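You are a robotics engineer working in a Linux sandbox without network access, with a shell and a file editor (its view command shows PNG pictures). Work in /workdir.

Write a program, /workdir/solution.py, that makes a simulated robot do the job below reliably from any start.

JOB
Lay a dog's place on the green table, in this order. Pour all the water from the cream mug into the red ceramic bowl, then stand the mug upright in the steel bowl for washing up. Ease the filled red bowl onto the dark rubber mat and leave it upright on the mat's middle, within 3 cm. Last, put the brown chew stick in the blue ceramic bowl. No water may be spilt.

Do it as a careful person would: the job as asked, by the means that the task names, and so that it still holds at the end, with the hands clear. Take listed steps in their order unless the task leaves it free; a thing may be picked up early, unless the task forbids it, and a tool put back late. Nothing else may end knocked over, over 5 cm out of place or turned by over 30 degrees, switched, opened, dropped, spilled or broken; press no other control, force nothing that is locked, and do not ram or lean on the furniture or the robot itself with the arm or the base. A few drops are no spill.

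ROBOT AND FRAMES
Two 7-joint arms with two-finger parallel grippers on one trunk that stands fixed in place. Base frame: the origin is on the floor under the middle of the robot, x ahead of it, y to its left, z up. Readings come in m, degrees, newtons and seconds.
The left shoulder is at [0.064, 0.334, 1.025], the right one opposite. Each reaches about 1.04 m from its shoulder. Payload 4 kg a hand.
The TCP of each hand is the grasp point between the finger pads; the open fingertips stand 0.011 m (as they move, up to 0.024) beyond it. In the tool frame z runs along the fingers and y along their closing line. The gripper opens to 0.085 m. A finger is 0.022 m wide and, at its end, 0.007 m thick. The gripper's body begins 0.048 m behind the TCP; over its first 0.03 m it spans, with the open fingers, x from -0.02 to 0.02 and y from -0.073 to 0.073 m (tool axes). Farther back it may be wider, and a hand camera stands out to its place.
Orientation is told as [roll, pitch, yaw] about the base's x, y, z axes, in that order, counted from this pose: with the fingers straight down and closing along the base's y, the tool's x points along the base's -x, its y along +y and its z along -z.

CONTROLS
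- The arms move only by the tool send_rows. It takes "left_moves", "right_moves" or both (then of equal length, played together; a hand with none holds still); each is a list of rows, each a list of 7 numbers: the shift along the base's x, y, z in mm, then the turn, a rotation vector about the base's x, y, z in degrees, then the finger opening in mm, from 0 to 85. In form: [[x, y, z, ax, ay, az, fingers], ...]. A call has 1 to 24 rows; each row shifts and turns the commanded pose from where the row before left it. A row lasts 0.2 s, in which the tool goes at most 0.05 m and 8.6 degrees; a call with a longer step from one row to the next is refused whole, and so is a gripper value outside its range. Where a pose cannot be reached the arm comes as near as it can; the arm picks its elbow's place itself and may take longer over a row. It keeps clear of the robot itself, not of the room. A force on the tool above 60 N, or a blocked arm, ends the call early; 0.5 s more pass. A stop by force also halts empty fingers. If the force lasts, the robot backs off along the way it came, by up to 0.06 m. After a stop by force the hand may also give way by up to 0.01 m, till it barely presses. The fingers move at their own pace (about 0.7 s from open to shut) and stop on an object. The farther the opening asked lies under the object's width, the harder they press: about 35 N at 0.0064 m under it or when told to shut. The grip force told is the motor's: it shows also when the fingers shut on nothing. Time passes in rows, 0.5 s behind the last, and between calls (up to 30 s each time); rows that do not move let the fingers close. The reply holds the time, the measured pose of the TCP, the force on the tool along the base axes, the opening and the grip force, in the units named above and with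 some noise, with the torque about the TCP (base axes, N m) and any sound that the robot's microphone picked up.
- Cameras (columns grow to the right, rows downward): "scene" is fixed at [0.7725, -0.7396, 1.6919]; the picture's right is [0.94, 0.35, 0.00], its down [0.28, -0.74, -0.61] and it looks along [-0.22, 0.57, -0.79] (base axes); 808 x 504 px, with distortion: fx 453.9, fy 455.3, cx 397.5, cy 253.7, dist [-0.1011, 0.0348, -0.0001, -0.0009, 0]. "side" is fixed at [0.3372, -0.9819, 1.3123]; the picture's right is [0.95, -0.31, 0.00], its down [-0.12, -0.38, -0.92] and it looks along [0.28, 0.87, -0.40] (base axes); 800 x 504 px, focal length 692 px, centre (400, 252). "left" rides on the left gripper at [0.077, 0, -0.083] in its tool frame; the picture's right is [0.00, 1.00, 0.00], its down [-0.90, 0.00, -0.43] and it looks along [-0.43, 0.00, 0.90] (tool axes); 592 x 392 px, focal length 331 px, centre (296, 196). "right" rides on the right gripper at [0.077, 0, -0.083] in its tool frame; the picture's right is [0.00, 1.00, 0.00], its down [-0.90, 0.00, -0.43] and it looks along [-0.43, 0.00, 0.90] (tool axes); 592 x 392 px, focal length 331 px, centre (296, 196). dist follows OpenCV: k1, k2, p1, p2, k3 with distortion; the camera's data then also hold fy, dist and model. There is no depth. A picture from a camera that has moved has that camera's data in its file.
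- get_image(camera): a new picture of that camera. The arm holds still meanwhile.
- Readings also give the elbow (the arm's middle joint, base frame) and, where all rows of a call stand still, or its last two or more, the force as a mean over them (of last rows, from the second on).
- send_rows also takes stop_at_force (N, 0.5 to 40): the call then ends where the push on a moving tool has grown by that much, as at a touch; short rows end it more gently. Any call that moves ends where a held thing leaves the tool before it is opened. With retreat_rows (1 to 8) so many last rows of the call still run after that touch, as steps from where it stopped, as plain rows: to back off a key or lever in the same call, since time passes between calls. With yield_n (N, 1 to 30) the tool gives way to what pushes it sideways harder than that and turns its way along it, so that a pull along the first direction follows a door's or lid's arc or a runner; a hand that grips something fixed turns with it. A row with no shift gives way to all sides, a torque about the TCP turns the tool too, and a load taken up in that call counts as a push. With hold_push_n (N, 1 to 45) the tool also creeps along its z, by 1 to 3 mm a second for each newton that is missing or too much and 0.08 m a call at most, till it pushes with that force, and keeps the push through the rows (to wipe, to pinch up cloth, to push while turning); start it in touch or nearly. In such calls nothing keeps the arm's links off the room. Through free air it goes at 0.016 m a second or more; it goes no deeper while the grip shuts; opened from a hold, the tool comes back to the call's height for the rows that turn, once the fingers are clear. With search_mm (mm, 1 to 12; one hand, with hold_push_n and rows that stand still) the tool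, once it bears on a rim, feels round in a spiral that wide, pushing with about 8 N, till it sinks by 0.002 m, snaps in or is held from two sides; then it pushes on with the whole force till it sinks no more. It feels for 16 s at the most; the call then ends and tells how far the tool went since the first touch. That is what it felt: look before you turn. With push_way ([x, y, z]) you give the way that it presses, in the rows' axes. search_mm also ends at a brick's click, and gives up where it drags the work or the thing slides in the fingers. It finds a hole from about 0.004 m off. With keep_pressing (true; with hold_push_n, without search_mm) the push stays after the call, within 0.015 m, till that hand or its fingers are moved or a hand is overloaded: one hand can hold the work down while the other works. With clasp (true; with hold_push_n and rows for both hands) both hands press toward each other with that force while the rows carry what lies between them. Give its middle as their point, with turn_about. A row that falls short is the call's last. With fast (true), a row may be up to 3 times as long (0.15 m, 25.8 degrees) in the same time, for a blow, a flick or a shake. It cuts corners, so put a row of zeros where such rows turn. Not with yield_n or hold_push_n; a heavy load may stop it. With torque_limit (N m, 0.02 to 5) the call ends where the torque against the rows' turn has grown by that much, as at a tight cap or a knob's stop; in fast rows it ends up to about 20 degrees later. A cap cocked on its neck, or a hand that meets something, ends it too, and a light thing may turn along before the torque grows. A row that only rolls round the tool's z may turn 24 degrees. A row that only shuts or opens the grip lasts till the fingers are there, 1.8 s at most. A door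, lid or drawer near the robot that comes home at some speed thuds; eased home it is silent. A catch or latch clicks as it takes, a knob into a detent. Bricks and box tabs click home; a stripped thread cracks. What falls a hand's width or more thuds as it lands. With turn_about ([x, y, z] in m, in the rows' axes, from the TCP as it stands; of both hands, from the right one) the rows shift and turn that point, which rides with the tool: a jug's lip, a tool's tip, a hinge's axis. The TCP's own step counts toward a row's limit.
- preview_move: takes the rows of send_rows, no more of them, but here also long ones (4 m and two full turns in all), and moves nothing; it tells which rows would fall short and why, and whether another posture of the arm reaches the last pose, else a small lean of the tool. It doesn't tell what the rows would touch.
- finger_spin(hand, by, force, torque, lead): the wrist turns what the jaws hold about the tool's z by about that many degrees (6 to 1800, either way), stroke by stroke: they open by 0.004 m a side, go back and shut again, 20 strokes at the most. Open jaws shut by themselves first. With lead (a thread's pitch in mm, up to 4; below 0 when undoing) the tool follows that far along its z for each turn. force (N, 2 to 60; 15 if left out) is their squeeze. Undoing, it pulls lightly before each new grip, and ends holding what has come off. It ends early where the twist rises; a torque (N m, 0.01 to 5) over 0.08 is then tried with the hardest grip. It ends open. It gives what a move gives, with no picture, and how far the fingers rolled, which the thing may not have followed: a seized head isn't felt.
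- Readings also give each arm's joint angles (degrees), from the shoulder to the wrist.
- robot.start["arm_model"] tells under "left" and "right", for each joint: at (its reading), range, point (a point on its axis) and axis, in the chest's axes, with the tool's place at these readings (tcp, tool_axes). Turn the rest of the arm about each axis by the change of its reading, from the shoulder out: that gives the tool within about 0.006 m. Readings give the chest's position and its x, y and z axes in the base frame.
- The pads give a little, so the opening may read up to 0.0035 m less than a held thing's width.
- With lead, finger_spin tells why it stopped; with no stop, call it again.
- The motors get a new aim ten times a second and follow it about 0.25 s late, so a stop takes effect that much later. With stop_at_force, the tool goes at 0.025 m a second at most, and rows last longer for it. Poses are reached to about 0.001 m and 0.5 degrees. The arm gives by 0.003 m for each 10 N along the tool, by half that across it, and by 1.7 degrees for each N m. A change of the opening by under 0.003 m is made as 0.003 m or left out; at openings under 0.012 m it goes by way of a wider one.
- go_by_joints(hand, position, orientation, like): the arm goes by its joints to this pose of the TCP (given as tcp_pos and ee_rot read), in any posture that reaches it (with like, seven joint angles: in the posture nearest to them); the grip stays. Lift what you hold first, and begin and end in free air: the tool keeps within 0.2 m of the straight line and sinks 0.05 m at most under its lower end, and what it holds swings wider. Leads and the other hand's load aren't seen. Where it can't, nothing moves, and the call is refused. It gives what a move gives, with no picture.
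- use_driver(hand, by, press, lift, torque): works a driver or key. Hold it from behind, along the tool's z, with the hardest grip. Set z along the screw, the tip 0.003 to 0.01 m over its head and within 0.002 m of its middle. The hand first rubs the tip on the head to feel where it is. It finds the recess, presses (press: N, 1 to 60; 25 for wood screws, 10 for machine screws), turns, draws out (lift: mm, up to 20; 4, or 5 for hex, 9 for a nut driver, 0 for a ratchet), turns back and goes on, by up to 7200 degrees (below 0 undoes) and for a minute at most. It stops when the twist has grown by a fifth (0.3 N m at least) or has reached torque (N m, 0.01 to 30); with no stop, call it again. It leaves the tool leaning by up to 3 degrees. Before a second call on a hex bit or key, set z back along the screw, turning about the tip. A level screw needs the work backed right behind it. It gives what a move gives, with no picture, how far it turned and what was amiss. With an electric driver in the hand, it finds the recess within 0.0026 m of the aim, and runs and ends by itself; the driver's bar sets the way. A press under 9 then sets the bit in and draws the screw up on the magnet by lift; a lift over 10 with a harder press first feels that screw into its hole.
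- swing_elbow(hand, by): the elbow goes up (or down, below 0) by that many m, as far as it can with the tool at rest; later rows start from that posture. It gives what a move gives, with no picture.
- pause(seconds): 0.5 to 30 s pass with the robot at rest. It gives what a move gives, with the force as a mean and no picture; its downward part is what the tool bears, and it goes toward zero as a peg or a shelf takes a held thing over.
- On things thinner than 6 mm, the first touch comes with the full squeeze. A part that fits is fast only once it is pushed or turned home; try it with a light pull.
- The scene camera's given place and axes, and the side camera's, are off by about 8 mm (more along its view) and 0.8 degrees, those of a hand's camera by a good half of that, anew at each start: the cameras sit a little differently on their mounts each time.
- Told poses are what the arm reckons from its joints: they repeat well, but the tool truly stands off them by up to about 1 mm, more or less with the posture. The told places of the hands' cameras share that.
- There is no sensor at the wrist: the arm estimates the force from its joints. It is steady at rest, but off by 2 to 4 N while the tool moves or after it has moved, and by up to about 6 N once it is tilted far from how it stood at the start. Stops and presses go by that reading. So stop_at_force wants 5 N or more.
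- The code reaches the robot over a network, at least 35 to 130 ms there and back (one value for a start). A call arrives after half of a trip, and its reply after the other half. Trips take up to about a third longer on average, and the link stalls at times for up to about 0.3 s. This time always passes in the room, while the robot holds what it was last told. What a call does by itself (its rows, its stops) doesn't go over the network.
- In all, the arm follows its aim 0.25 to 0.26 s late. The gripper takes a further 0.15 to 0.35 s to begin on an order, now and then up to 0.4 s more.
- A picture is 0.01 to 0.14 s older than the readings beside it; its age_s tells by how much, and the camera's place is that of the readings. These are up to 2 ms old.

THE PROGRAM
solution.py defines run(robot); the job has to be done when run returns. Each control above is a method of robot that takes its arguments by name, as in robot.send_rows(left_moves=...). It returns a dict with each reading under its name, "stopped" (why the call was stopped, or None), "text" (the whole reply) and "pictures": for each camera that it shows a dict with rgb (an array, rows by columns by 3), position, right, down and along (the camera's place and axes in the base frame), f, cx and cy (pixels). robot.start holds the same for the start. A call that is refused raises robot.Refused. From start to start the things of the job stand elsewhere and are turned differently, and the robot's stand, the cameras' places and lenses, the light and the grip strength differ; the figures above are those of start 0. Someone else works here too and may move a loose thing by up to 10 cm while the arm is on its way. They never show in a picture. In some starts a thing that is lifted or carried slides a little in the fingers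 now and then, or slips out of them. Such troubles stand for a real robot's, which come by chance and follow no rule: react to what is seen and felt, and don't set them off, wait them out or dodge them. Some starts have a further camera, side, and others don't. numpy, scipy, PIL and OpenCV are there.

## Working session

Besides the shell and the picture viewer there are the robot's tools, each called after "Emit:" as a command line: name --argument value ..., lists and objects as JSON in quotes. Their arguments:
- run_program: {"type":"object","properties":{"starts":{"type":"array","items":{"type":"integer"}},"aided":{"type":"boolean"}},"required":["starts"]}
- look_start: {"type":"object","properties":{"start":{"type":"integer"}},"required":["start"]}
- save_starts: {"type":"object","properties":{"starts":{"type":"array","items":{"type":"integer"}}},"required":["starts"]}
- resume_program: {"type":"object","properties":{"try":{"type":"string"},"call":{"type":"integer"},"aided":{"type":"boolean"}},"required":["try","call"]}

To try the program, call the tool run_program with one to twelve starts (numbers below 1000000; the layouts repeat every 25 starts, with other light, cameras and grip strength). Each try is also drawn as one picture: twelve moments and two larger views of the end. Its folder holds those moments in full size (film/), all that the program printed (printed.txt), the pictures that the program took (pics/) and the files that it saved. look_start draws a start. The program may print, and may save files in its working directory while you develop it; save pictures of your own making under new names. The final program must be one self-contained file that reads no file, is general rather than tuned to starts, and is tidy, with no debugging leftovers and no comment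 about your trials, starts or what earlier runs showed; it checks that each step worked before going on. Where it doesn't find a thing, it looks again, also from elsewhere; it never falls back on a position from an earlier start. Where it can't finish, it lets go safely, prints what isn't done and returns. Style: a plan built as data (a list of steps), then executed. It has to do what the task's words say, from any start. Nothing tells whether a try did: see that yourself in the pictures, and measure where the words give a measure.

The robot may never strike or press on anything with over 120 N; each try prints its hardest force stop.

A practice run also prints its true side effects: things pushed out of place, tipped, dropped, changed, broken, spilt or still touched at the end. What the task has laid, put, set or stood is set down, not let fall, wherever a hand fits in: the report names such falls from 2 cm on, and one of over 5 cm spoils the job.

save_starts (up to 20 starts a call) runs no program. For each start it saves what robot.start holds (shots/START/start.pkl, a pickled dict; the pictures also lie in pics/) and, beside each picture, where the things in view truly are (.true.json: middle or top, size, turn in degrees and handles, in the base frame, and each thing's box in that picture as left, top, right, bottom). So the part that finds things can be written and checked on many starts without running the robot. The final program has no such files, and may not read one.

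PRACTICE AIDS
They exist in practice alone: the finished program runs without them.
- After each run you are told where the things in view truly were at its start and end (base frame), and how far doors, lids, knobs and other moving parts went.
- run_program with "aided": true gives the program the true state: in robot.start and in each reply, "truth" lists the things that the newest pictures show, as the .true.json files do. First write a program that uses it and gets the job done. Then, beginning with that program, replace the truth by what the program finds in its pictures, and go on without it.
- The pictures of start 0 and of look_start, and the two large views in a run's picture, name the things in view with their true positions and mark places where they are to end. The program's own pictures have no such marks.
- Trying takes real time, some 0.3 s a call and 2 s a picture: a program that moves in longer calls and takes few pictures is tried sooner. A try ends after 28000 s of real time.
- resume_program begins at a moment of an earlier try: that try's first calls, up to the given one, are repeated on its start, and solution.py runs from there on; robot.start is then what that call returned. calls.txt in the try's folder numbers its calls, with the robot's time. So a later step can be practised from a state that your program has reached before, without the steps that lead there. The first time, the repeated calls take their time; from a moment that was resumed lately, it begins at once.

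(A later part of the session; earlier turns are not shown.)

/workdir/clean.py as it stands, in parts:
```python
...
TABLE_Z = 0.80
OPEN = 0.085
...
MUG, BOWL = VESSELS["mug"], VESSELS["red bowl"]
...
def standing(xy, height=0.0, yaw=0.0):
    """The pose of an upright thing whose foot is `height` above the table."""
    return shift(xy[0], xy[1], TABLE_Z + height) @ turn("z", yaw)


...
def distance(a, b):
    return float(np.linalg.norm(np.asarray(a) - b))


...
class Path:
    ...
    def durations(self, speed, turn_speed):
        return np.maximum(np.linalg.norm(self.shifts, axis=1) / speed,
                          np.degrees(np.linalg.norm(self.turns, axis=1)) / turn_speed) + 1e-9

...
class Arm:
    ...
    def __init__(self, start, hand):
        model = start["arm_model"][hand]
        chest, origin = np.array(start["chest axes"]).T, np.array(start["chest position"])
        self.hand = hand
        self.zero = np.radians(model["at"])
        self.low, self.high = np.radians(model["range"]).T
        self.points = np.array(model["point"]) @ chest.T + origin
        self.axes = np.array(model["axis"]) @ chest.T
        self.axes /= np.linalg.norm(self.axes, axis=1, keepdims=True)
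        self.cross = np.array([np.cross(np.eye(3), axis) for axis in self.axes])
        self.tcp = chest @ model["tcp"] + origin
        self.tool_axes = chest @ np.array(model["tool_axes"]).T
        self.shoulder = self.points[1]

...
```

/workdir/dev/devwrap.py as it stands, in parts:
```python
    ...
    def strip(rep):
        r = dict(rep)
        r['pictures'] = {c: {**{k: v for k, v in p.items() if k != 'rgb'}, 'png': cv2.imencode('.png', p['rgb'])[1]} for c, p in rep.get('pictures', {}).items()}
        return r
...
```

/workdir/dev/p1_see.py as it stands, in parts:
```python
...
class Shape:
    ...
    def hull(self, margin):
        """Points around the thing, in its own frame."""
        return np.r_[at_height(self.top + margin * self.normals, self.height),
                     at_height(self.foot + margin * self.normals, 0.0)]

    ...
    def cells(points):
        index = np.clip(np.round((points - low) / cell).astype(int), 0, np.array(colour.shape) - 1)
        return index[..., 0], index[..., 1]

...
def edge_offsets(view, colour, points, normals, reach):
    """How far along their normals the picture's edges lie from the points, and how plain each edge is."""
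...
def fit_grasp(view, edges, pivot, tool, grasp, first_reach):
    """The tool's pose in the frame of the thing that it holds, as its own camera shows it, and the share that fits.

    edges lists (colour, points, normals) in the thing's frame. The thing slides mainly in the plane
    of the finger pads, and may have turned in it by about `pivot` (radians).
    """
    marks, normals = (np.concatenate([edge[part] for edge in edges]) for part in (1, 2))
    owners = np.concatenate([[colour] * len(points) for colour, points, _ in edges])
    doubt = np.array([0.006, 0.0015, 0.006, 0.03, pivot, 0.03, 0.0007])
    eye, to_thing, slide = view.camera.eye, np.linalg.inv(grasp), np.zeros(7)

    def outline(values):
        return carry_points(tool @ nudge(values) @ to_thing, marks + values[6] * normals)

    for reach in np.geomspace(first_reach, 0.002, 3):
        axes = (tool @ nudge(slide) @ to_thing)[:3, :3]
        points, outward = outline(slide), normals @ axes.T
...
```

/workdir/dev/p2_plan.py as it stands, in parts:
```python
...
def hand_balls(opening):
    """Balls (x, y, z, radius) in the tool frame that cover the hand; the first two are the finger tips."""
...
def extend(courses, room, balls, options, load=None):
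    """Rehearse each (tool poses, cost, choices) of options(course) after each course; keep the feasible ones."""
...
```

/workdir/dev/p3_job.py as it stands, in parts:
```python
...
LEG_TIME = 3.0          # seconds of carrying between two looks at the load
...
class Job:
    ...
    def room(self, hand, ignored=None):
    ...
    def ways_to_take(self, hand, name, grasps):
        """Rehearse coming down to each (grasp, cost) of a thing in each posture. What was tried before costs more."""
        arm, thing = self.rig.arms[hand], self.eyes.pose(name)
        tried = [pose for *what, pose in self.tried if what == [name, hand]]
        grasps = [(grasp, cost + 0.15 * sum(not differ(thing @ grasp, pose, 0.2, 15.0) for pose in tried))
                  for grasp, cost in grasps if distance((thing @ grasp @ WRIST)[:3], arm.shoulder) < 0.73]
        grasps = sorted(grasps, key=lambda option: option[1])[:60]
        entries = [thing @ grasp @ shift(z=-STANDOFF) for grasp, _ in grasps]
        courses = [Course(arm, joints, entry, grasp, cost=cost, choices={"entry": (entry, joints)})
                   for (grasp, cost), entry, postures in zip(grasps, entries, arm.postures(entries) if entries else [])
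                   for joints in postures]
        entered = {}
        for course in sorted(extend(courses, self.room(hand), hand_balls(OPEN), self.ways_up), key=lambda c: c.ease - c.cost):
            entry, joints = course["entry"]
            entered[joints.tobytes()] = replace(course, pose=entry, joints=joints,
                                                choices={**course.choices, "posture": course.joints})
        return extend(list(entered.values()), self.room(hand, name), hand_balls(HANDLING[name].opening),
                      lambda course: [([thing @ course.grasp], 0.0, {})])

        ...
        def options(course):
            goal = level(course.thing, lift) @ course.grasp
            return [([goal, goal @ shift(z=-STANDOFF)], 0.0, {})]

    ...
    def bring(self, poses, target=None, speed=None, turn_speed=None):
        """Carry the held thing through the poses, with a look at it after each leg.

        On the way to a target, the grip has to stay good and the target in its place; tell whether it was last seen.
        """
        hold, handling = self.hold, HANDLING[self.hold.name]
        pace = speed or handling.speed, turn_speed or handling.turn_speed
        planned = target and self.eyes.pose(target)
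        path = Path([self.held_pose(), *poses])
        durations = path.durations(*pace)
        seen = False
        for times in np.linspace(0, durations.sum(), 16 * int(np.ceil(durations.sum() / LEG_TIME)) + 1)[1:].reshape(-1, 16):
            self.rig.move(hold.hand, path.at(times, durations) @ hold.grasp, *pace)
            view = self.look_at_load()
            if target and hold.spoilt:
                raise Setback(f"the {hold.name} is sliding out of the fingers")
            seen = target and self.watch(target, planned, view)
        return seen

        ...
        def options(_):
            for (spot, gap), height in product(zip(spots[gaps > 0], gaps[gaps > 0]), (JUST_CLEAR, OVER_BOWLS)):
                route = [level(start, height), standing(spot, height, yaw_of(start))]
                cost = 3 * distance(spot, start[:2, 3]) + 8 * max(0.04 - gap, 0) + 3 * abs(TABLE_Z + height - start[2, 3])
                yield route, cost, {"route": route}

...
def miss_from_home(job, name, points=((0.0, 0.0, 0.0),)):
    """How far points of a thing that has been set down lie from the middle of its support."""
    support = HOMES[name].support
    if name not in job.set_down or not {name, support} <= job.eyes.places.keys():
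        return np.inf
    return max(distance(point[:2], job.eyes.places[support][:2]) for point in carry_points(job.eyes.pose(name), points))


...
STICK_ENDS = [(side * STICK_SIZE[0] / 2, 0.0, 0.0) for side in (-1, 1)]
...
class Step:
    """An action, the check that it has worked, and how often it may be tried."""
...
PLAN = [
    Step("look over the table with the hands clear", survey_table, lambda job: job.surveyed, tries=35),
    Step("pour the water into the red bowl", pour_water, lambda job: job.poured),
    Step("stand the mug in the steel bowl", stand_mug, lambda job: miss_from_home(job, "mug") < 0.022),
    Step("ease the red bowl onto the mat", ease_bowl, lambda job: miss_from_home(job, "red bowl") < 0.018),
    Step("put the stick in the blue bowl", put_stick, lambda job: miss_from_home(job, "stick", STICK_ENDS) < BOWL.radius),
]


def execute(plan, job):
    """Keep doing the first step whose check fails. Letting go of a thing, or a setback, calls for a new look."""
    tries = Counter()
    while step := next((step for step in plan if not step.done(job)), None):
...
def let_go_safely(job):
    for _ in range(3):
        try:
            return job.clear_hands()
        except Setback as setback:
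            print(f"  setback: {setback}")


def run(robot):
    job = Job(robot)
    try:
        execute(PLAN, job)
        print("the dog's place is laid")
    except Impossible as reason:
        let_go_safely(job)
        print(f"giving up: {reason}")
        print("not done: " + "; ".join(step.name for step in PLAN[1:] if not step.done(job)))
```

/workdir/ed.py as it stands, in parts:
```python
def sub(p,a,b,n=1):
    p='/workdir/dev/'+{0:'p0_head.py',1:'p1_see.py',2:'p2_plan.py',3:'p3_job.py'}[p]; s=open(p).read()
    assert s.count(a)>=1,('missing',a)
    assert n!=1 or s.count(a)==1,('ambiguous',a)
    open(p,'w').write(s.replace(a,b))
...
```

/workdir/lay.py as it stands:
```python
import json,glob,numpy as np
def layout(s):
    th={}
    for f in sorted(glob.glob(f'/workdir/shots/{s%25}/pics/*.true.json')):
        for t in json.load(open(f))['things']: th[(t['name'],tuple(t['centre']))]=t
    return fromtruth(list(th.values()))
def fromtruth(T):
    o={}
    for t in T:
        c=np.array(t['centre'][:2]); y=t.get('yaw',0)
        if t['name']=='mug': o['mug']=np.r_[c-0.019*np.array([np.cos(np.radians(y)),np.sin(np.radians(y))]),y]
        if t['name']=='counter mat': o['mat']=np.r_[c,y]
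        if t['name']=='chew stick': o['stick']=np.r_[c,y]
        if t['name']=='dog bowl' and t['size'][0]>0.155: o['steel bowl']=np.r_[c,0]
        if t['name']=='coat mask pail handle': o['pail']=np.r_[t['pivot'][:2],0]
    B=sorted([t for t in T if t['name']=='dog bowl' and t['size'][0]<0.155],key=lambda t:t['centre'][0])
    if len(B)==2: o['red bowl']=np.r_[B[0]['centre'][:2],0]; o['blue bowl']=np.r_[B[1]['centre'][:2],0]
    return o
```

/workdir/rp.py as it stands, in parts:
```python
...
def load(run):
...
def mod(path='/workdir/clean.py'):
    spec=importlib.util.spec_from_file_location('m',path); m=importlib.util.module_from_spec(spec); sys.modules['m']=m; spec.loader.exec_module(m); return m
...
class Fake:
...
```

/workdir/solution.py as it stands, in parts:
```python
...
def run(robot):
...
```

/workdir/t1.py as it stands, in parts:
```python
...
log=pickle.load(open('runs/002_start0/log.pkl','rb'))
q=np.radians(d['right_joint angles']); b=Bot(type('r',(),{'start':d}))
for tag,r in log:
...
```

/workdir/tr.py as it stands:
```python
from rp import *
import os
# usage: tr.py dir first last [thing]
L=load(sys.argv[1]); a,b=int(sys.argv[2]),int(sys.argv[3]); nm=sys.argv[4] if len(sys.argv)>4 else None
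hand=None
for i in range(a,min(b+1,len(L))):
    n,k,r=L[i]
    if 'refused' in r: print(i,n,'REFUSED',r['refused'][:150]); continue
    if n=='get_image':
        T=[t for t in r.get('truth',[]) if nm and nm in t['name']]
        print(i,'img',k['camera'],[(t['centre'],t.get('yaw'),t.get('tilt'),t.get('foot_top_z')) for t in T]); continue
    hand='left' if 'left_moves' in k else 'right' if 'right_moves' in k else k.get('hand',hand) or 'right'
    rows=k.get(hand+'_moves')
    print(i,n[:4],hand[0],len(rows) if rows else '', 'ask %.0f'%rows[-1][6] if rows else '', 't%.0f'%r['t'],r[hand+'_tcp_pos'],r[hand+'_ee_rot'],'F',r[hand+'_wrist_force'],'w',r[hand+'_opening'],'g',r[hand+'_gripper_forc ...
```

```bash
cd /workdir && python3 tr.py 22_55 66 86 mug; echo; python3 tr.py 22_56 30 37 stick;  python3 tr.py 22_56 52 78 stick
```

```text
66 img left [([0.748, 0.266, 0.851], -111.0, 0, [0.803, 0.898])]
67 go_b l   t147 [0.2995, 0.5201, 1.2203] [0.2, 10.1, 179.9] F [-0.2, 1.9, -1.2] w 0.0847 g 0.0 
68 go_b r   t160 [0.6331, 0.2235, 1.1594] [0.3, 45.1, -120.1] F [-2.2, 0.7, -0.7] w 0.0853 g 0.1 
69 send r 9 ask 85 t162 [0.7178, 0.2239, 0.9485] [-0.4, 45.0, -120.1] F [-1.0, 2.1, 0.6] w 0.0853 g 0.1 
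70 img right [([0.748, 0.266, 0.851], -111.0, 0, [0.803, 0.898])]
71 send r 8 ask 85 t164 [0.73, 0.2443, 0.9225] [0.2, 44.9, -119.7] F [-1.7, 1.2, 0.0] w 0.0853 g 0.1 
72 img right [([0.748, 0.266, 0.851], -111.0, 0, [0.803, 0.898])]
73 send r 7 ask 85 t167 [0.7389, 0.2599, 0.9058] [0.1, 44.9, -120.2] F [-0.4, 0.1, -0.5] w 0.0853 g 0.0 
74 img right [([0.748, 0.266, 0.851], -111.0, 0, [0.803, 0.898])]
75 send r 6 ask 85 t169 [0.747, 0.2716, 0.8902] [0.0, 45.2, -119.9] F [-1.4, 1.0, 0.3] w 0.0853 g 0.0 
76 img right [([0.748, 0.266, 0.851], -111.0, 0, [0.803, 0.898])]
77 send r 6 ask 85 t171 [0.7531, 0.2844, 0.8777] [0.0, 45.1, -119.9] F [-1.2, 1.5, -0.7] w 0.0853 g 0.0 
78 img right [([0.748, 0.266, 0.851], -111.0, 0, [0.803, 0.898])]
79 img scene [([0.748, 0.266, 0.851], -111.0, 0, [0.803, 0.898])]
80 send r 1 ask 0 t173 [0.7531, 0.2841, 0.8778] [0.0, 45.1, -119.9] F [-1.5, 1.7, -0.4] w 0.0792 g 36.6 
81 send r 9 ask 0 t175 [0.7524, 0.2829, 0.8839] [-0.4, 44.3, -120.1] F [-1.1, 2.2, -3.2] w 0.0792 g 36.2 
82 send r 12 ask 0 t178 [0.7522, 0.2837, 0.8796] [0.0, 45.8, -120.0] F [-2.3, 1.5, -3.8] w 0.0792 g 35.9 
83 send r 10 ask 0 t180 [0.7523, 0.2844, 0.8779] [0.0, 45.2, -119.9] F [-2.2, 0.8, -1.7] w 0.0792 g 36.9 stopped in row 8 (right hand):
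84 send r 1 ask 85 t182 [0.7523, 0.2844, 0.8782] [0.1, 45.3, -119.9] F [-1.9, 1.0, -0.9] w 0.0853 g 0.0 
85 send r 12 ask 85 t185 [0.7172, 0.2229, 0.9485] [0.1, 45.3, -119.9] F [-1.5, 0.8, -0.9] w 0.0853 g 0.1 
86 send r 9 ask 85 t187 [0.6322, 0.2226, 1.0902] [0.1, 45.2, -119.8] F [-0.9, 0.8, -0.6] w 0.0853 g 0.0 

30 send r 5 ask 11 t76 [0.8885, -0.2832, 0.8915] [9.2, 29.3, -135.4] F [-0.2, -0.6, -2.2] w 0.0152 g 15.0 
31 img right [([0.9, -0.276, 0.872], -140.0, 9, [0.862, 0.881])]
32 send r 9 ask 11 t79 [0.8756, -0.1399, 0.8911] [9.2, 29.8, -135.4] F [0.4, -0.8, -0.9] w 0.0152 g 14.4 
33 img right [([0.887, -0.133, 0.871], -140.0, 9, [0.862, 0.88])]
34 send r 1 ask 32 t81 [0.8756, -0.1398, 0.8914] [9.3, 29.8, -135.4] F [0.6, -0.9, -0.8] w 0.0324 g 0.0 
35 send r 1 ask 11 t82 [0.8756, -0.1398, 0.8914] [9.3, 29.8, -135.4] F [0.6, -0.9, -0.7] w 0.0113 g 0.0 
36 send r 1 ask 32 t83 [0.8756, -0.1398, 0.8914] [9.3, 29.8, -135.4] F [0.7, -1.0, -0.8] w 0.0324 g 0.1 
37 send r 12 ask 32 t86 [0.8294, -0.1632, 0.9767] [9.3, 29.8, -135.3] F [2.3, -1.1, 1.0] w 0.0324 g 0.0 
52 go_b l   t127 [0.2993, 0.5193, 1.22] [0.1, 10.0, -179.8] F [0.5, -0.6, 1.8] w 0.0851 g 0.1 
53 go_b r   t133 [0.6828, -0.1629, 1.16] [-0.2, 30.0, -153.1] F [0.9, -2.4, -0.2] w 0.0851 g 0.0 
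54 send r 11 ask 85 t136 [0.8404, -0.1636, 0.9296] [0.2, 29.9, -152.8] F [1.4, -0.5, 1.9] w 0.0851 g 0.1 
55 send r 1 ask 32 t138 [0.8408, -0.1627, 0.9302] [0.2, 29.9, -152.8] F [1.1, -0.7, 0.8] w 0.0324 g 0.0 
56 img right [([0.891, -0.135, 0.825], -151.0, 73, [0.811, 0.84])]
57 send r 8 ask 32 t141 [0.8516, -0.1542, 0.8983] [0.2, 29.9, -151.8] F [0.6, 0.1, 2.2] w 0.0324 g 0.0 
58 img right [([0.891, -0.135, 0.825], -151.0, 73, [0.811, 0.84])]
59 send r 7 ask 32 t143 [0.8631, -0.1486, 0.877] [-0.2, 30.2, -151.5] F [0.7, -1.2, 1.6] w 0.0324 g 0.1 
60 img right [([0.891, -0.135, 0.825], -151.0, 73, [0.811, 0.84])]
61 send r 6 ask 32 t145 [0.8717, -0.143, 0.862] [-0.2, 30.3, -152.0] F [1.6, -0.8, 2.1] w 0.0324 g 0.1 
62 img right [([0.891, -0.135, 0.825], -151.0, 73, [0.811, 0.84])]
63 send r 6 ask 32 t147 [0.8804, -0.1402, 0.8411] [0.2, 29.7, -151.8] F [2.0, -1.0, 1.3] w 0.0324 g 0.1 
64 img right [([0.891, -0.135, 0.825], -151.0, 73, [0.811, 0.84])]
65 send r 1 ask 11 t149 [0.8809, -0.1395, 0.8416] [0.2, 29.6, -151.8] F [1.8, -1.4, 0.5] w 0.0152 g 14.5 
66 send r 9 ask 11 t152 [0.8806, -0.1391, 0.8593] [0.2, 29.7, -151.8] F [1.5, -2.0, -2.0] w 0.0152 g 14.4 
67 img right [([0.89, -0.133, 0.844], -151.0, 90, [0.831, 0.857])]
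68 send r 5 ask 11 t153 [0.8804, -0.1397, 0.8881] [0.2, 29.6, -151.8] F [1.7, -1.5, -1.8] w 0.0152 g 14.3 
69 img right [([0.89, -0.134, 0.873], -151.0, 90, [0.86, 0.886])]
70 send r 4 ask 11 t155 [0.8784, -0.1402, 0.8888] [0.2, 29.7, -151.8] F [2.3, -1.0, -1.1] w 0.0152 g 14.4 
71 img right [([0.888, -0.134, 0.874], -151.0, 90, [0.861, 0.887])]
72 send r 11 ask 11 t158 [0.878, -0.1406, 0.851] [0.1, 29.6, -151.8] F [1.2, 1.1, 2.1] w 0.0152 g 14.3 
73 send r 12 ask 11 t161 [0.8787, -0.1395, 0.8409] [0.2, 29.8, -151.7] F [3.1, 1.6, 5.0] w 0.0152 g 14.7 
74 send r 1 ask 32 t163 [0.8786, -0.1395, 0.8404] [0.1, 29.5, -151.8] F [1.0, 0.8, 1.3] w 0.0324 g 0.1 
75 send r 12 ask 32 t166 [0.8344, -0.1638, 0.9254] [0.1, 29.6, -151.8] F [1.7, -1.1, -0.5] w 0.0324 g 0.1 
76 send r 12 ask 32 t168 [0.6831, -0.1633, 1.0896] [0.2, 29.6, -151.7] F [2.7, -0.4, -0.7] w 0.0324 g 0.0 
77 go_b r   t172 [0.2998, -0.5163, 1.22] [-0.2, 10.2, -180.0] F [2.8, -1.0, -0.3] w 0.0324 g 0.2 
78 send r 1 ask 85 t173 [0.2999, -0.5163, 1.2199] [-0.2, 10.1, -179.9] F [2.7, -0.9, -0.2] w 0.0851 g 0.1 
```

```bash
cd /workdir && python3 - <<'E'
from rp import *
L=load('22_55')
for i in (77,80,81,82,83,84):
    n,k,r=L[i]; print(i,r['right_joint angles'],np.array(k['right_moves']).sum(0).round(1)); print('   ',r['text'][:500].replace('\n',' | '))
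print(L[0][2]['arm_model']['right']['range'])
E
```

```text
77 [45.4, 81.2, 76.6, 20.7, 77.0, -57.6, -137.4] [ 6.50e+00  1.24e+01 -1.32e+01 -2.00e-01  1.00e-01 -1.00e-01  5.10e+02]
    t: 170.8 | left_tcp_pos: [0.3, 0.52, 1.2204] | left_ee_rot: [0.1, 10.1, 179.8] | left_wrist_force: [0.0, 0.9, 0.1] | left_moment: [-0.01, 0.08, 0.03] | left_opening: 0.0847 | left_gripper_force: 0.1 | left_joint angles: [-25.8, -5.9, 17.2, 80.6, -5.3, 97.6, 42.2] | left_elbow: [0.021, 0.317, 1.4442] | right_tcp_pos: [0.7531, 0.2844, 0.8777] | right_ee_rot: [0.0, 45.1, -119.9] | right_wrist_force: [-1.2, 1.5, -0.7] | right_moment: [-0.17, -0.14, -0.19] | right_opening: 0.0853 | right_gripper_force: 0.0 | right_joint angles: [
80 [45.5, 81.1, 76.4, 21.0, 76.9, -57.6, -137.2] [0. 0. 0. 0. 0. 0. 0.]
    t: 172.9 | left_tcp_pos: [0.3, 0.5201, 1.2204] | left_ee_rot: [0.1, 10.1, 179.8] | left_wrist_force: [0.0, 1.0, 0.2] | left_mean force: [0.08, 0.97, 0.15] | left_moment: [-0.01, 0.08, 0.03] | left_opening: 0.0847 | left_gripper_force: 0.1 | left_joint angles: [-25.8, -5.9, 17.2, 80.6, -5.3, 97.6, 42.2] | left_elbow: [0.021, 0.317, 1.4442] | right_tcp_pos: [0.7531, 0.2841, 0.8778] | right_ee_rot: [0.0, 45.1, -119.9] | right_wrist_force: [-1.5, 1.7, -0.4] | right_mean force: [-1.38, 1.74, -0.34] | right_moment: [-0.24, -0.07
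81 [44.2, 80.9, 77.1, 18.0, 78.0, -58.7, -140.0] [ 0.  0. 17. -0. -0. -0.  0.]
    t: 175.3 | left_tcp_pos: [0.3003, 0.52, 1.2201] | left_ee_rot: [0.1, 10.1, 179.8] | left_wrist_force: [0.0, 0.9, 0.3] | left_moment: [-0.01, 0.09, 0.03] | left_opening: 0.0847 | left_gripper_force: 0.1 | left_joint angles: [-25.8, -5.8, 17.2, 80.6, -5.3, 97.6, 42.2] | left_elbow: [0.021, 0.317, 1.4442] | right_tcp_pos: [0.7524, 0.2829, 0.8839] | right_ee_rot: [-0.4, 44.3, -120.1] | right_wrist_force: [-1.1, 2.2, -3.2] | right_moment: [-0.21, -0.11, -0.27] | right_opening: 0.0792 | right_gripper_force: 36.2 | right_joint angl
82 [46.6, 80.7, 75.6, 24.1, 76.2, -57.2, -134.7] [ -0.8  -0.7 -14.1   0.6  -0.6   0.    0. ]
    t: 178.4 | left_tcp_pos: [0.3003, 0.52, 1.2201] | left_ee_rot: [0.1, 10.1, 179.8] | left_wrist_force: [-0.2, 0.9, -0.1] | left_moment: [0.0, 0.06, 0.03] | left_opening: 0.0847 | left_gripper_force: 0.2 | left_joint angles: [-25.8, -5.8, 17.2, 80.6, -5.3, 97.6, 42.2] | left_elbow: [0.021, 0.317, 1.4442] | right_tcp_pos: [0.7522, 0.2837, 0.8796] | right_ee_rot: [0.0, 45.8, -120.0] | right_wrist_force: [-2.3, 1.5, -3.8] | right_moment: [-0.18, -0.26, -0.35] | right_opening: 0.0792 | right_gripper_force: 35.9 | right_joint angle
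83 [45.9, 81.0, 76.0, 21.9, 77.1, -57.4, -136.6] [ 0.5  0.8 -9.8 -0.6  0.3  0.   0. ]
    t: 180.5 | left_tcp_pos: [0.3002, 0.52, 1.2201] | left_ee_rot: [0.1, 10.1, 179.8] | left_wrist_force: [-0.2, 0.8, -0.1] | left_moment: [0.01, 0.05, 0.03] | left_opening: 0.0847 | left_gripper_force: 0.1 | left_joint angles: [-25.8, -5.8, 17.2, 80.6, -5.3, 97.6, 42.2] | left_elbow: [0.021, 0.317, 1.4442] | right_tcp_pos: [0.7523, 0.2844, 0.8779] | right_ee_rot: [0.0, 45.2, -119.9] | right_wrist_force: [-2.2, 0.8, -1.7] | right_moment: [-0.07, -0.17, -0.22] | right_opening: 0.0792 | right_gripper_force: 36.9 | right_joint angl
84 [45.9, 81.0, 76.0, 21.9, 77.1, -57.4, -136.6] [ 0.  0.  0.  0.  0.  0. 85.]
    t: 181.6 | left_tcp_pos: [0.3002, 0.52, 1.2201] | left_ee_rot: [0.1, 10.1, 179.8] | left_wrist_force: [-0.1, 0.7, -0.1] | left_mean force: [-0.15, 0.87, -0.05] | left_moment: [0.02, 0.06, 0.03] | left_opening: 0.0847 | left_gripper_force: 0.1 | left_joint angles: [-25.8, -5.8, 17.2, 80.6, -5.3, 97.6, 42.2] | left_elbow: [0.021, 0.317, 1.4442] | right_tcp_pos: [0.7523, 0.2844, 0.8782] | right_ee_rot: [0.1, 45.3, -119.9] | right_wrist_force: [-1.9, 1.0, -0.9] | right_mean force: [-2.03, 0.94, -1.2] | right_moment: [-0.14, -0
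[[-175.0, 175.0], [-126.0, 126.0], [-175.0, 175.0], [2.0, 145.0], [-175.0, 175.0], [-117.0, 117.0], [-175.0, 175.0]]
```

```bash
cd /workdir && cat > j4.py <<'E'
from rp import *
import os
rows=[]
for d in sorted(os.listdir('runs')):
    if int(d[:3])<15 or not os.path.exists(f'runs/{d}/log.pkl'): continue
    L=load(d); prev=L[0][2]; mn=180
    for i,(n,k,r) in enumerate(L[1:],1):
        if 'refused' in r: continue
        if n=='send_rows':
            h='left' if 'left_moves' in k else 'right'
            want=np.array(k[h+'_moves'])[:,:3].sum(0); got=(np.array(r[h+'_tcp_pos'])-prev[h+'_tcp_pos'])*1000
            j=r[h+'_joint angles']; mn=min(mn,j[3])
            if not r['stopped']: rows.append((d,i,j[3],np.linalg.norm(want-got),j))
        prev={**prev,**r}
    if mn<30: print(d,'min j4',mn)
for r in rows:
    if r[3]>4: print(r)
a=np.array([(r[2],r[3]) for r in rows])
for lo in range(10,50,3):
    m=(a[:,0]>=lo)&(a[:,0]<lo+3); print(lo,m.sum(),a[m,1].max().round(1) if m.any() else '', np.median(a[m,1]).round(1) if m.any() else '')
E
python3 j4.py
```

```text
015_start1 min j4 25.9
015_start10 min j4 18.9
015_start11 min j4 23.0
016_start14 min j4 22.2
016_start16 min j4 23.4
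016_start17 min j4 21.3
016_start19 min j4 28.5
018_start29 min j4 21.2
018_start35 min j4 20.6
018_start36 min j4 1.2
018_start4 min j4 25.3
019_start17 min j4 22.8
019_start29 min j4 22.0
019_start33 min j4 24.5
021_start40 min j4 27.3
021_start41 min j4 17.0
021_start50 min j4 28.8
021_start51 min j4 22.9
021_start55 min j4 22.5
022_start50 min j4 28.5
022_start54 min j4 22.6
022_start55 min j4 18.0
('016_start12', 140, 40.4, np.float64(4.2824795026318565), [43.3, 67.0, 45.7, 40.4, -37.1, 67.3, 74.5])
('016_start16', 143, 67.9, np.float64(4.027755341893852), [19.4, 46.7, 8.5, 67.9, -36.8, 41.3, 84.8])
('016_start19', 148, 38.4, np.float64(4.474371464239429), [26.3, 69.0, -28.5, 38.4, -124.8, -59.1, 102.6])
('018_start32', 50, 95.8, np.float64(5.236807604160364), [21.2, 44.2, -16.6, 95.8, 96.2, 29.3, -110.8])
('018_start32', 52, 104.9, np.float64(5.452559306498176), [22.2, 32.0, -20.0, 104.9, 86.8, 32.4, -106.0])
('018_start32', 82, 94.1, np.float64(4.744704544319969), [3.7, 60.4, -74.0, 94.1, -104.9, -80.7, -23.5])
('018_start32', 171, 52.5, np.float64(4.551793974223615), [26.8, 63.1, 34.0, 52.5, -41.6, 42.5, 19.2])
('018_start35', 127, 29.8, np.float64(5.086192007619454), [25.8, 71.6, -16.1, 29.8, -142.7, -52.0, 109.4])
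('018_start35', 129, 46.9, np.float64(4.235004136167592), [25.6, 57.6, -17.1, 46.9, -140.3, -51.4, 102.8])
('018_start36', 131, 1.2, np.float64(12.514677369680781), [21.7, 77.3, -70.1, 1.2, 67.4, 91.6, 13.8])
('019_start29', 161, 30.3, np.float64(4.162792821218743), [12.7, 79.9, -83.2, 30.3, 85.5, 78.7, 5.8])
('019_start32', 50, 96.8, np.float64(4.300751361022451), [14.4, 45.4, -24.8, 96.8, 102.0, 30.5, -109.1])
('019_start32', 52, 106.5, np.float64(4.244083159977112), [14.1, 32.6, -28.1, 106.5, 92.7, 32.0, -105.1])
('021_start41', 168, 45.5, np.float64(4.707806071032707), [18.1, 63.4, 7.4, 45.5, -36.2, 52.2, 94.0])
('021_start41', 170, 53.6, np.float64(4.367870122014085), [14.6, 52.7, 6.0, 53.6, -34.8, 55.9, 95.6])
('021_start52', 168, 86.5, np.float64(4.499999999999955), [25.0, 45.4, 7.3, 86.5, -34.9, 22.2, 44.5])
('021_start55', 190, 27.8, np.float64(5.026376495731523), [38.0, 79.4, 77.4, 27.8, -95.6, 71.8, 45.5])
('021_start55', 192, 43.8, np.float64(4.9847573190941175), [43.1, 70.2, 78.5, 43.8, -93.1, 78.8, 54.7])
('021_start57', 167, 52.5, np.float64(4.3376318515012695), [27.3, 63.1, 34.5, 52.5, -41.5, 42.9, 18.7])
('021_start57', 169, 63.6, np.float64(5.163585843398003), [30.6, 51.0, 35.3, 63.6, -37.9, 44.6, 19.9])
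('021_start58', 160, 61.4, np.float64(4.700466223337891), [49.9, 75.3, 79.8, 61.4, -96.2, 69.1, 54.4])
('022_start55', 81, 18.0, np.float64(10.988175462741781), [44.2, 80.9, 77.1, 18.0, 78.0, -58.7, -140.0])
('022_start55', 82, 24.1, np.float64(9.93574550057759), [46.6, 80.7, 75.6, 24.1, 76.2, -57.2, -134.7])
('022_start57', 96, 59.9, np.float64(5.416130911629252), [-16.6, 71.7, -62.5, 59.9, 17.6, 53.7, 69.3])
('022_start57', 98, 58.9, np.float64(4.871939717266082), [-23.4, 66.2, -64.8, 58.9, 15.0, 62.7, 70.9])
10 0  
13 0  
16 3 11.0 1.1
19 6 0.9 0.3
22 11 9.9 0.8
25 32 5.0 0.8
28 39 5.1 0.6
31 29 1.3 0.6
34 50 3.6 0.7
37 43 4.5 0.6
40 48 4.3 0.6
43 49 5.0 0.7
46 65 4.2 0.7
49 57 2.5 0.7
```

```bash
cd /workdir && python3 - <<'E'
from rp import *
L=load('22_55')
for i in (81,82,83):
    n,k,r=L[i]; print(i,np.array(k['right_moves']).round(1)[:,2]); print('   ',r['text'][480:].replace('\n',' | '))
E
grep -n "" runs/022_start55/calls.txt | sed -n 78,88p
```

```text
81 [0.7 1.4 2.1 2.8 2.8 2.8 2.1 1.4 0.7]
    6.2 | right_joint angles: [44.2, 80.9, 77.1, 18.0, 78.0, -58.7, -140.0] | right_elbow: [0.3652, -0.0473, 1.086] | right joints allow a turn about the tool's z of: [30.0, -310.0] | chest position: [0.0001, -0.0, 1.025] | chest axes: [[1.0, 0.0, -0.0001], [0.0, 1.0, 0.0], [0.0001, 0.0, 1.0]]
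82 [-0.4 -0.8 -1.2 -1.6 -1.6 -1.6 -1.6 -1.6 -1.6 -1.2 -0.8 -0.4]
    .9 | right_joint angles: [46.6, 80.7, 75.6, 24.1, 76.2, -57.2, -134.7] | right_elbow: [0.3529, -0.0341, 1.0871] | right joints allow a turn about the tool's z of: [40.0, -310.0] | chest position: [0.0001, -0.0, 1.025] | chest axes: [[1.0, 0.0, -0.0001], [0.0, 1.0, 0.0], [0.0001, 0.0, 1.0]]
83 [-0.3 -0.7 -1.  -1.4 -1.4 -1.4 -1.4 -1.  -0.7 -0.3]
    6.9 | right_joint angles: [45.9, 81.0, 76.0, 21.9, 77.1, -57.4, -136.6] | right_elbow: [0.357, -0.038, 1.085] | right joints allow a turn about the tool's z of: [40.0, -310.0] | chest position: [-0.0, -0.0, 1.025] | chest axes: [[1.0, 0.0, 0.0], [0.0, 1.0, 0.0], [0.0, 0.0, 1.0]] | stopped in row 8 (right hand): the force on the tool changed by as much as was asked; the commanded pose now lies on the row's line, as far along as the tool got
78:78 170.9 s get_image
79:79 171.0 s get_image
80:80 172.9 s send_rows
81:81 175.3 s send_rows
82:82 178.4 s send_rows
83:83 180.5 s send_rows
84:84 181.6 s send_rows
85:85 184.6 s send_rows
86:86 186.9 s send_rows
87:87 200.2 s go_by_joints
88:88 200.3 s get_image
```

```bash
cd /workdir && cat build.sh ed.py; awk 'length > 120 {print FILENAME": "FNR": "$0}' dev/p[0-3]_*.py; python3 - <<'E'
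import ast,re,collections
src=open('clean.py').read(); t=ast.parse(src)
uses=collections.Counter()
for n in ast.walk(t):
    if isinstance(n,ast.Name) and isinstance(n.ctx,ast.Load): uses[n.id]+=1
    if isinstance(n,ast.Attribute) and isinstance(n.ctx,ast.Load): uses[n.attr]+=1
for n in ast.walk(t):
    if isinstance(n,(ast.FunctionDef,ast.ClassDef)) and not uses[n.name] and not n.name.startswith('__'): print('unused def',n.name)
    if isinstance(n,ast.Name) and isinstance(n.ctx,ast.Store) and not uses[n.id] and n.id!='_': print('unused name',n.id,n.lineno)
    if isinstance(n,ast.Attribute) and isinstance(n.ctx,ast.Store) and not uses[n.attr]: print('unused attr',n.attr,n.lineno)
    if isinstance(n,(ast.Import,ast.ImportFrom)):
        for a in n.names:
            if not uses[a.asname or a.name]: print('unused import',a.name)
for f in ast.walk(t):
    if isinstance(f,ast.FunctionDef):
        loads={n.id for n in ast.walk(f) if isinstance(n,ast.Name) and isinstance(n.ctx,ast.Load)}
        st={n.id for n in ast.walk(f) if isinstance(n,ast.Name) and isinstance(n.ctx,ast.Store)}|{a.arg for a in f.args.args}
        u=st-loads-{'_','self'}
        if u: print(f.name,u)
print([m.start() for m in re.finditer(r'\n\n\n\n',src)])
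for m in re.finditer(r'(\n*)# -----+ (.*)',src): print(len(m.group(1)),m.group(2))
E
```

```text
#!/bin/sh
cd /workdir
cat dev/p0_head.py dev/p1_see.py dev/p2_plan.py dev/p3_job.py > clean.py
if [ "$1" = final ]; then cp clean.py solution.py; else cat clean.py dev/devwrap.py > solution.py; fi
python3 -m py_compile solution.py
def sub(p,a,b,n=1):
    p='/workdir/dev/'+{0:'p0_head.py',1:'p1_see.py',2:'p2_plan.py',3:'p3_job.py'}[p]; s=open(p).read()
    assert s.count(a)>=1,('missing',a)
    assert n!=1 or s.count(a)==1,('ambiguous',a)
    open(p,'w').write(s.replace(a,b))
def between(p,a,b,new):
    p='/workdir/dev/'+{0:'p0_head.py',1:'p1_see.py',2:'p2_plan.py',3:'p3_job.py'}[p]; s=open(p).read()
    i=s.index(a); j=s.index(b,i); open(p,'w').write(s[:i]+new+s[j:])
dev/p1_see.py: 312:         offsets, plain = np.hstack([edge_offsets(view, colour, points[owners == colour], outward[owners == colour], reach)
dev/p1_see.py: 367:             cv2.fillConvexPoly(bare, cv2.convexHull(((hull[:, :2] - self.corner) / self.CELL)[:, ::-1].astype(np.int32)), 1)
dev/p1_see.py: 368:         mask = cv2.morphologyEx(covered & (1 - bare), cv2.MORPH_OPEN, cv2.getStructuringElement(cv2.MORPH_ELLIPSE, (11, 11)),
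dev/p1_see.py: 430:             self.stays[name] = [old for old in self.stays[name] if distance(old.camera.eye, seen.camera.eye) > 0.005] + [seen]
dev/p2_plan.py: 104:         return np.min([np.hypot(np.maximum(beside, 0), np.maximum(above, 0)) for beside, above in sides], axis=0) - radii
dev/p2_plan.py: 200:     return [replace(course, joints=q, pose=steps[-1], ease=c, cost=course.cost + cost, choices={**course.choices, **choices})
dev/p3_job.py: 237:         for course in sorted(extend(courses, self.room(hand), hand_balls(OPEN), self.ways_up), key=lambda c: c.ease - c.cost):
dev/p3_job.py: 247:             return [([pose @ course.grasp for pose in poses], cost, choices) for poses, cost, choices in options(course)]
dev/p3_job.py: 362:         for times in np.linspace(0, durations.sum(), 16 * int(np.ceil(durations.sum() / LEG_TIME)) + 1)[1:].reshape(-1, 16):
dev/p3_job.py: 411:                 cost = 3 * distance(spot, start[:2, 3]) + 8 * max(0.04 - gap, 0) + 3 * abs(TABLE_Z + height - start[2, 3])
dev/p3_job.py: 495:     """The mug stops short of the bowl, which it then hides, and stands a little off its middle to make room for the handle."""
dev/p3_job.py: 557:             route = [standing(start, height, yaw), standing((start + mat) / 2 + bend * across, height, yaw + turned / 2),
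dev/p3_job.py: 632:     Step("put the stick in the blue bowl", put_stick, lambda job: miss_from_home(job, "stick", STICK_ENDS) < BOWL.radius),
unused def run
[40718]
3 geometry
3 seeing
2 rehearsing motions
4 the robot
3 handling things
3 the steps
3 the plan
```

```bash
cd /workdir && cp -r dev old/dev_before_tidy && python3 - <<'E'
from ed import *
sub(1,'''        offsets, plain = np.hstack([edge_offsets(view, colour, points[owners == colour], outward[owners == colour], reach)
                                    for colour, _, _ in edges])
''','''        offsets, plain = np.hstack([edge_offsets(view, colour, points[own], outward[own], reach)
                                    for colour, own in by_colour.items()])
''')
sub(1,'''    owners = np.concatenate([[colour] * len(points) for colour, points, _ in edges])
''','''    colours = np.concatenate([[colour] * len(points) for colour, points, _ in edges])
    by_colour = {colour: colours == colour for colour, _, _ in edges}
''')
sub(1,'''            cv2.fillConvexPoly(bare, cv2.convexHull(((hull[:, :2] - self.corner) / self.CELL)[:, ::-1].astype(np.int32)), 1)
        mask = cv2.morphologyEx(covered & (1 - bare), cv2.MORPH_OPEN, cv2.getStructuringElement(cv2.MORPH_ELLIPSE, (11, 11)),
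                                borderValue=0)
''','''            cells = ((hull[:, :2] - self.corner) / self.CELL).astype(np.int32)
            cv2.fillConvexPoly(bare, cv2.convexHull(np.ascontiguousarray(cells[:, ::-1])), 1)
        smallest = cv2.getStructuringElement(cv2.MORPH_ELLIPSE, (11, 11))
        mask = cv2.morphologyEx(covered & (1 - bare), cv2.MORPH_OPEN, smallest, borderValue=0)
''')
sub(1,'''            self.stays[name] = [old for old in self.stays[name] if distance(old.camera.eye, seen.camera.eye) > 0.005] + [seen]
''','''            kept = [old for old in self.stays[name] if distance(old.camera.eye, seen.camera.eye) > 0.005]
            self.stays[name] = kept + [seen]
''')
sub(2,'''        return np.min([np.hypot(np.maximum(beside, 0), np.maximum(above, 0)) for beside, above in sides], axis=0) - radii
''','''        gaps = [np.hypot(np.maximum(beside, 0), np.maximum(above, 0)) for beside, above in sides]
        return np.min(gaps, axis=0) - radii
''')
sub(2,'''    return [replace(course, joints=q, pose=steps[-1], ease=c, cost=course.cost + cost, choices={**course.choices, **choices})
            for (course, steps, cost, choices), q, c in zip(trials, joints, comfort) if c > 0]
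''','''    return [replace(course, joints=posture, pose=steps[-1], ease=margin, cost=course.cost + cost,
                    choices={**course.choices, **choices})
            for (course, steps, cost, choices), posture, margin in zip(trials, joints, comfort) if margin > 0]
''')
sub(3,'''        entered = {}
        for course in sorted(extend(courses, self.room(hand), hand_balls(OPEN), self.ways_up), key=lambda c: c.ease - c.cost):
''','''        ways_in, entered = extend(courses, self.room(hand), hand_balls(OPEN), self.ways_up), {}
        for course in sorted(ways_in, key=lambda way: way.ease - way.cost):
''')
sub(3,'''            return [([pose @ course.grasp for pose in poses], cost, choices) for poses, cost, choices in options(course)]
''','''            return [(np.array(poses) @ course.grasp, cost, choices) for poses, cost, choices in options(course)]
''')
sub(3,'''        seen = False
        for times in np.linspace(0, durations.sum(), 16 * int(np.ceil(durations.sum() / LEG_TIME)) + 1)[1:].reshape(-1, 16):
''','''        legs, seen = int(np.ceil(durations.sum() / LEG_TIME)), False
        for times in np.linspace(0, durations.sum(), 16 * legs + 1)[1:].reshape(legs, 16):
''')
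sub(3,'''                cost = 3 * distance(spot, start[:2, 3]) + 8 * max(0.04 - gap, 0) + 3 * abs(TABLE_Z + height - start[2, 3])
                yield route, cost, {"route": route}
''','''                length = distance(spot, start[:2, 3]) + abs(TABLE_Z + height - start[2, 3])
                yield route, 3 * length + 8 * max(0.04 - gap, 0), {"route": route}
''')
sub(3,'''    """The mug stops short of the bowl, which it then hides, and stands a little off its middle to make room for the handle."""
''','''    """The mug stops short of the bowl for a last look, and ends a little off its middle to make room for the handle."""
''')
sub(3,'''            route = [standing(start, height, yaw), standing((start + mat) / 2 + bend * across, height, yaw + turned / 2),
                     standing(mat, height, yaw + turned)]
''','''            spots = start, (start + mat) / 2 + bend * across, mat
            route = [standing(spot, height, yaw + part * turned) for spot, part in zip(spots, (0, 0.5, 1))]
''')
sub(3,'''    Step("look over the table with the hands clear", survey_table, lambda job: job.surveyed, tries=35),
    Step("pour the water into the red bowl", pour_water, lambda job: job.poured),
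    Step("stand the mug in the steel bowl", stand_mug, lambda job: miss_from_home(job, "mug") < 0.022),
    Step("ease the red bowl onto the mat", ease_bowl, lambda job: miss_from_home(job, "red bowl") < 0.018),
    Step("put the stick in the blue bowl", put_stick, lambda job: miss_from_home(job, "stick", STICK_ENDS) < BOWL.radius),
''','''    Step("look over the table with the hands clear", survey_table,
         done=lambda job: job.surveyed, tries=35),
    Step("pour the water into the red bowl", pour_water,
         done=lambda job: job.poured),
    Step("stand the mug in the steel bowl", stand_mug,
         done=lambda job: miss_from_home(job, "mug") < 0.022),
    Step("ease the red bowl onto the mat", ease_bowl,
         done=lambda job: miss_from_home(job, "red bowl") < 0.018),
    Step("put the stick in the blue bowl", put_stick,
         done=lambda job: miss_from_home(job, "stick", STICK_ENDS) < BOWL.radius),
''')
sub(3,'''    except Impossible as reason:
        let_go_safely(job)
''','''    except Exception as reason:     # whatever stops the job, nothing may be left in the hands
        let_go_safely(job)
''')
E
head -c 3 dev/p3_job.py | od -c; head -c 3 dev/p2_plan.py | od -c; tail -c 5 dev/p1_see.py | od -c; tail -c 5 dev/p2_plan.py | od -c; cat dev/devwrap.py
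```

```text
0000000  \n  \n   #
0000003
0000000  \n   #    
0000003
0000000   a   l   s   e  \n
0000005
0000000       0   ]  \n  \n
0000005


# ==== development wrapper: logs every call ====
_real_run = run
def run(robot):
    import pickle, time, traceback, builtins, resource, os
    out = open('log.pkl', 'wb'); n = [0]
    def put(entry): pickle.dump(entry, out); out.flush(); n[0] += 1
    def strip(rep):
        r = dict(rep)
        r['pictures'] = {c: {**{k: v for k, v in p.items() if k != 'rgb'}, 'png': cv2.imencode('.png', p['rgb'])[1]} for c, p in rep.get('pictures', {}).items()}
        return r
    class Proxy:
        Refused = robot.Refused
        start = {k: v for k, v in robot.start.items() if k != 'truth'}
        def __getattr__(s, name):
            def f(**kw):
                try: rep = getattr(robot, name)(**kw)
                except robot.Refused as e:
                    put((name, kw, {'refused': str(e)})); print('  refused %s: %s' % (name, str(e)[:60])); raise
                put((name, kw, strip(rep)))
                if rep.get("stopped") and "as much as was asked" not in rep["stopped"]: print('  stop: %s' % rep['stopped'][:150])
                for k, v in rep.items():
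                    if 'sound' in k or 'hear' in k: print('  %s: %s' % (k, v))
                return {k: v for k, v in rep.items() if k != 'truth'}
            return f
    put(('start', {}, strip(robot.start)))
    def pr(*a):
        t = ' '.join(map(str, a))
        builtins.print('[%d]' % (n[0] - 1), t if t.startswith(('  ', 'giv', 'not')) else t[:5], end='\n' if t.startswith(('  ', 'giv', 'not')) else ' ', flush=True)
    globals()['print'] = pr
    _lal = Job.look_at_load
    def lal(job):
        g = job.hold.grasp; v = _lal(job)
        if job.hold.grasp is not g:
            p = Path([g, job.hold.grasp]); pr('  slide %s %.1f mm %.1f deg' % (job.hold.name, np.linalg.norm(p.shifts) * 1000, np.degrees(np.linalg.norm(p.turns))))
        return v
    Job.look_at_load = lal
    if 'dev_hooks' in globals(): dev_hooks()
    t0 = time.time()
    try: _real_run(Proxy())
    except Exception: builtins.print(traceback.format_exc()[-1500:])
    finally:
        builtins.print('real %.0f s, cpu %.0f s, %d MB' % (time.time() - t0, time.process_time(), resource.getrusage(0).ru_maxrss // 1024))
```

```bash
cd /workdir && python3 - <<'E'
for p in ('p0_head','p1_see','p2_plan','p3_job'):
    f=f'/workdir/dev/{p}.py'; s=open(f).read().strip('\n')+'\n'
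    open(f,'w').write(s if p=='p0_head' else '\n\n'+s)
E
./build.sh final; awk 'length > 120 {print FILENAME": "FNR": "$0}' solution.py; grep -n -B3 '^# -----' solution.py | head -40
cat > replay.py <<'E'
from rp import *
m=mod()
for tag in sys.argv[1:]:
    L=load(tag); worst=[0]
    class F(Fake):
        def __getattr__(s,name):
            g=Fake.__getattr__(s,name)
            def f(**kw):
                r=g(**kw); k=L[s.i][1]
                for key in ('left_moves','right_moves'):
                    if key in kw:
                        a,b=np.array(kw[key]),np.array(k[key])
                        worst[0]=max(worst[0],np.abs(a-b).max() if a.shape==b.shape else 99)
                return r
            return f
    f=F(L); m.print=lambda *a: None if not a[0].startswith(('giv','the dog','not')) else print(*a)
    try: m.run(f)
    except End as e: print(e)
    print(tag,f.i,len(L)-1,'worst row diff',worst[0])
E
for t in 21_40 21_51 21_57 21_58; do python3 replay.py $t & done; wait
```

```text
67-    """The job cannot be taken any further."""
68-
69-
70:# ---------------------------------------------------------------- geometry
--
178-        return self.at(np.arange(1, count + 1) * durations.sum() / count, durations)
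179-
180-
181:# ---------------------------------------------------------------- seeing
--
691-        return False
692-
693-
694:# ---------------------------------------------------------------- rehearsing motions
--
895-            for (course, steps, cost, choices), posture, margin in zip(trials, joints, comfort) if margin > 0]
896-
897-
898:# ---------------------------------------------------------------- the robot
--
981-        return True
982-
983-
984:# ---------------------------------------------------------------- handling things
--
1319-        self.let_go()
1320-
1321-
1322:# ---------------------------------------------------------------- the steps
--
1508-    job.set_home()
1509-
1510-
1511:# ---------------------------------------------------------------- the plan
the dog's place is laid
21_57 184 184 worst row diff 5.350442311424786e-09
the dog's place is laid
21_58 177 177 worst row diff 7.070566354627772e-09
the dog's place is laid
21_40 177 177 worst row diff 5.12042977907079e-07
the dog's place is laid
21_51 217 217 worst row diff 1.4389838243200614e-07
```

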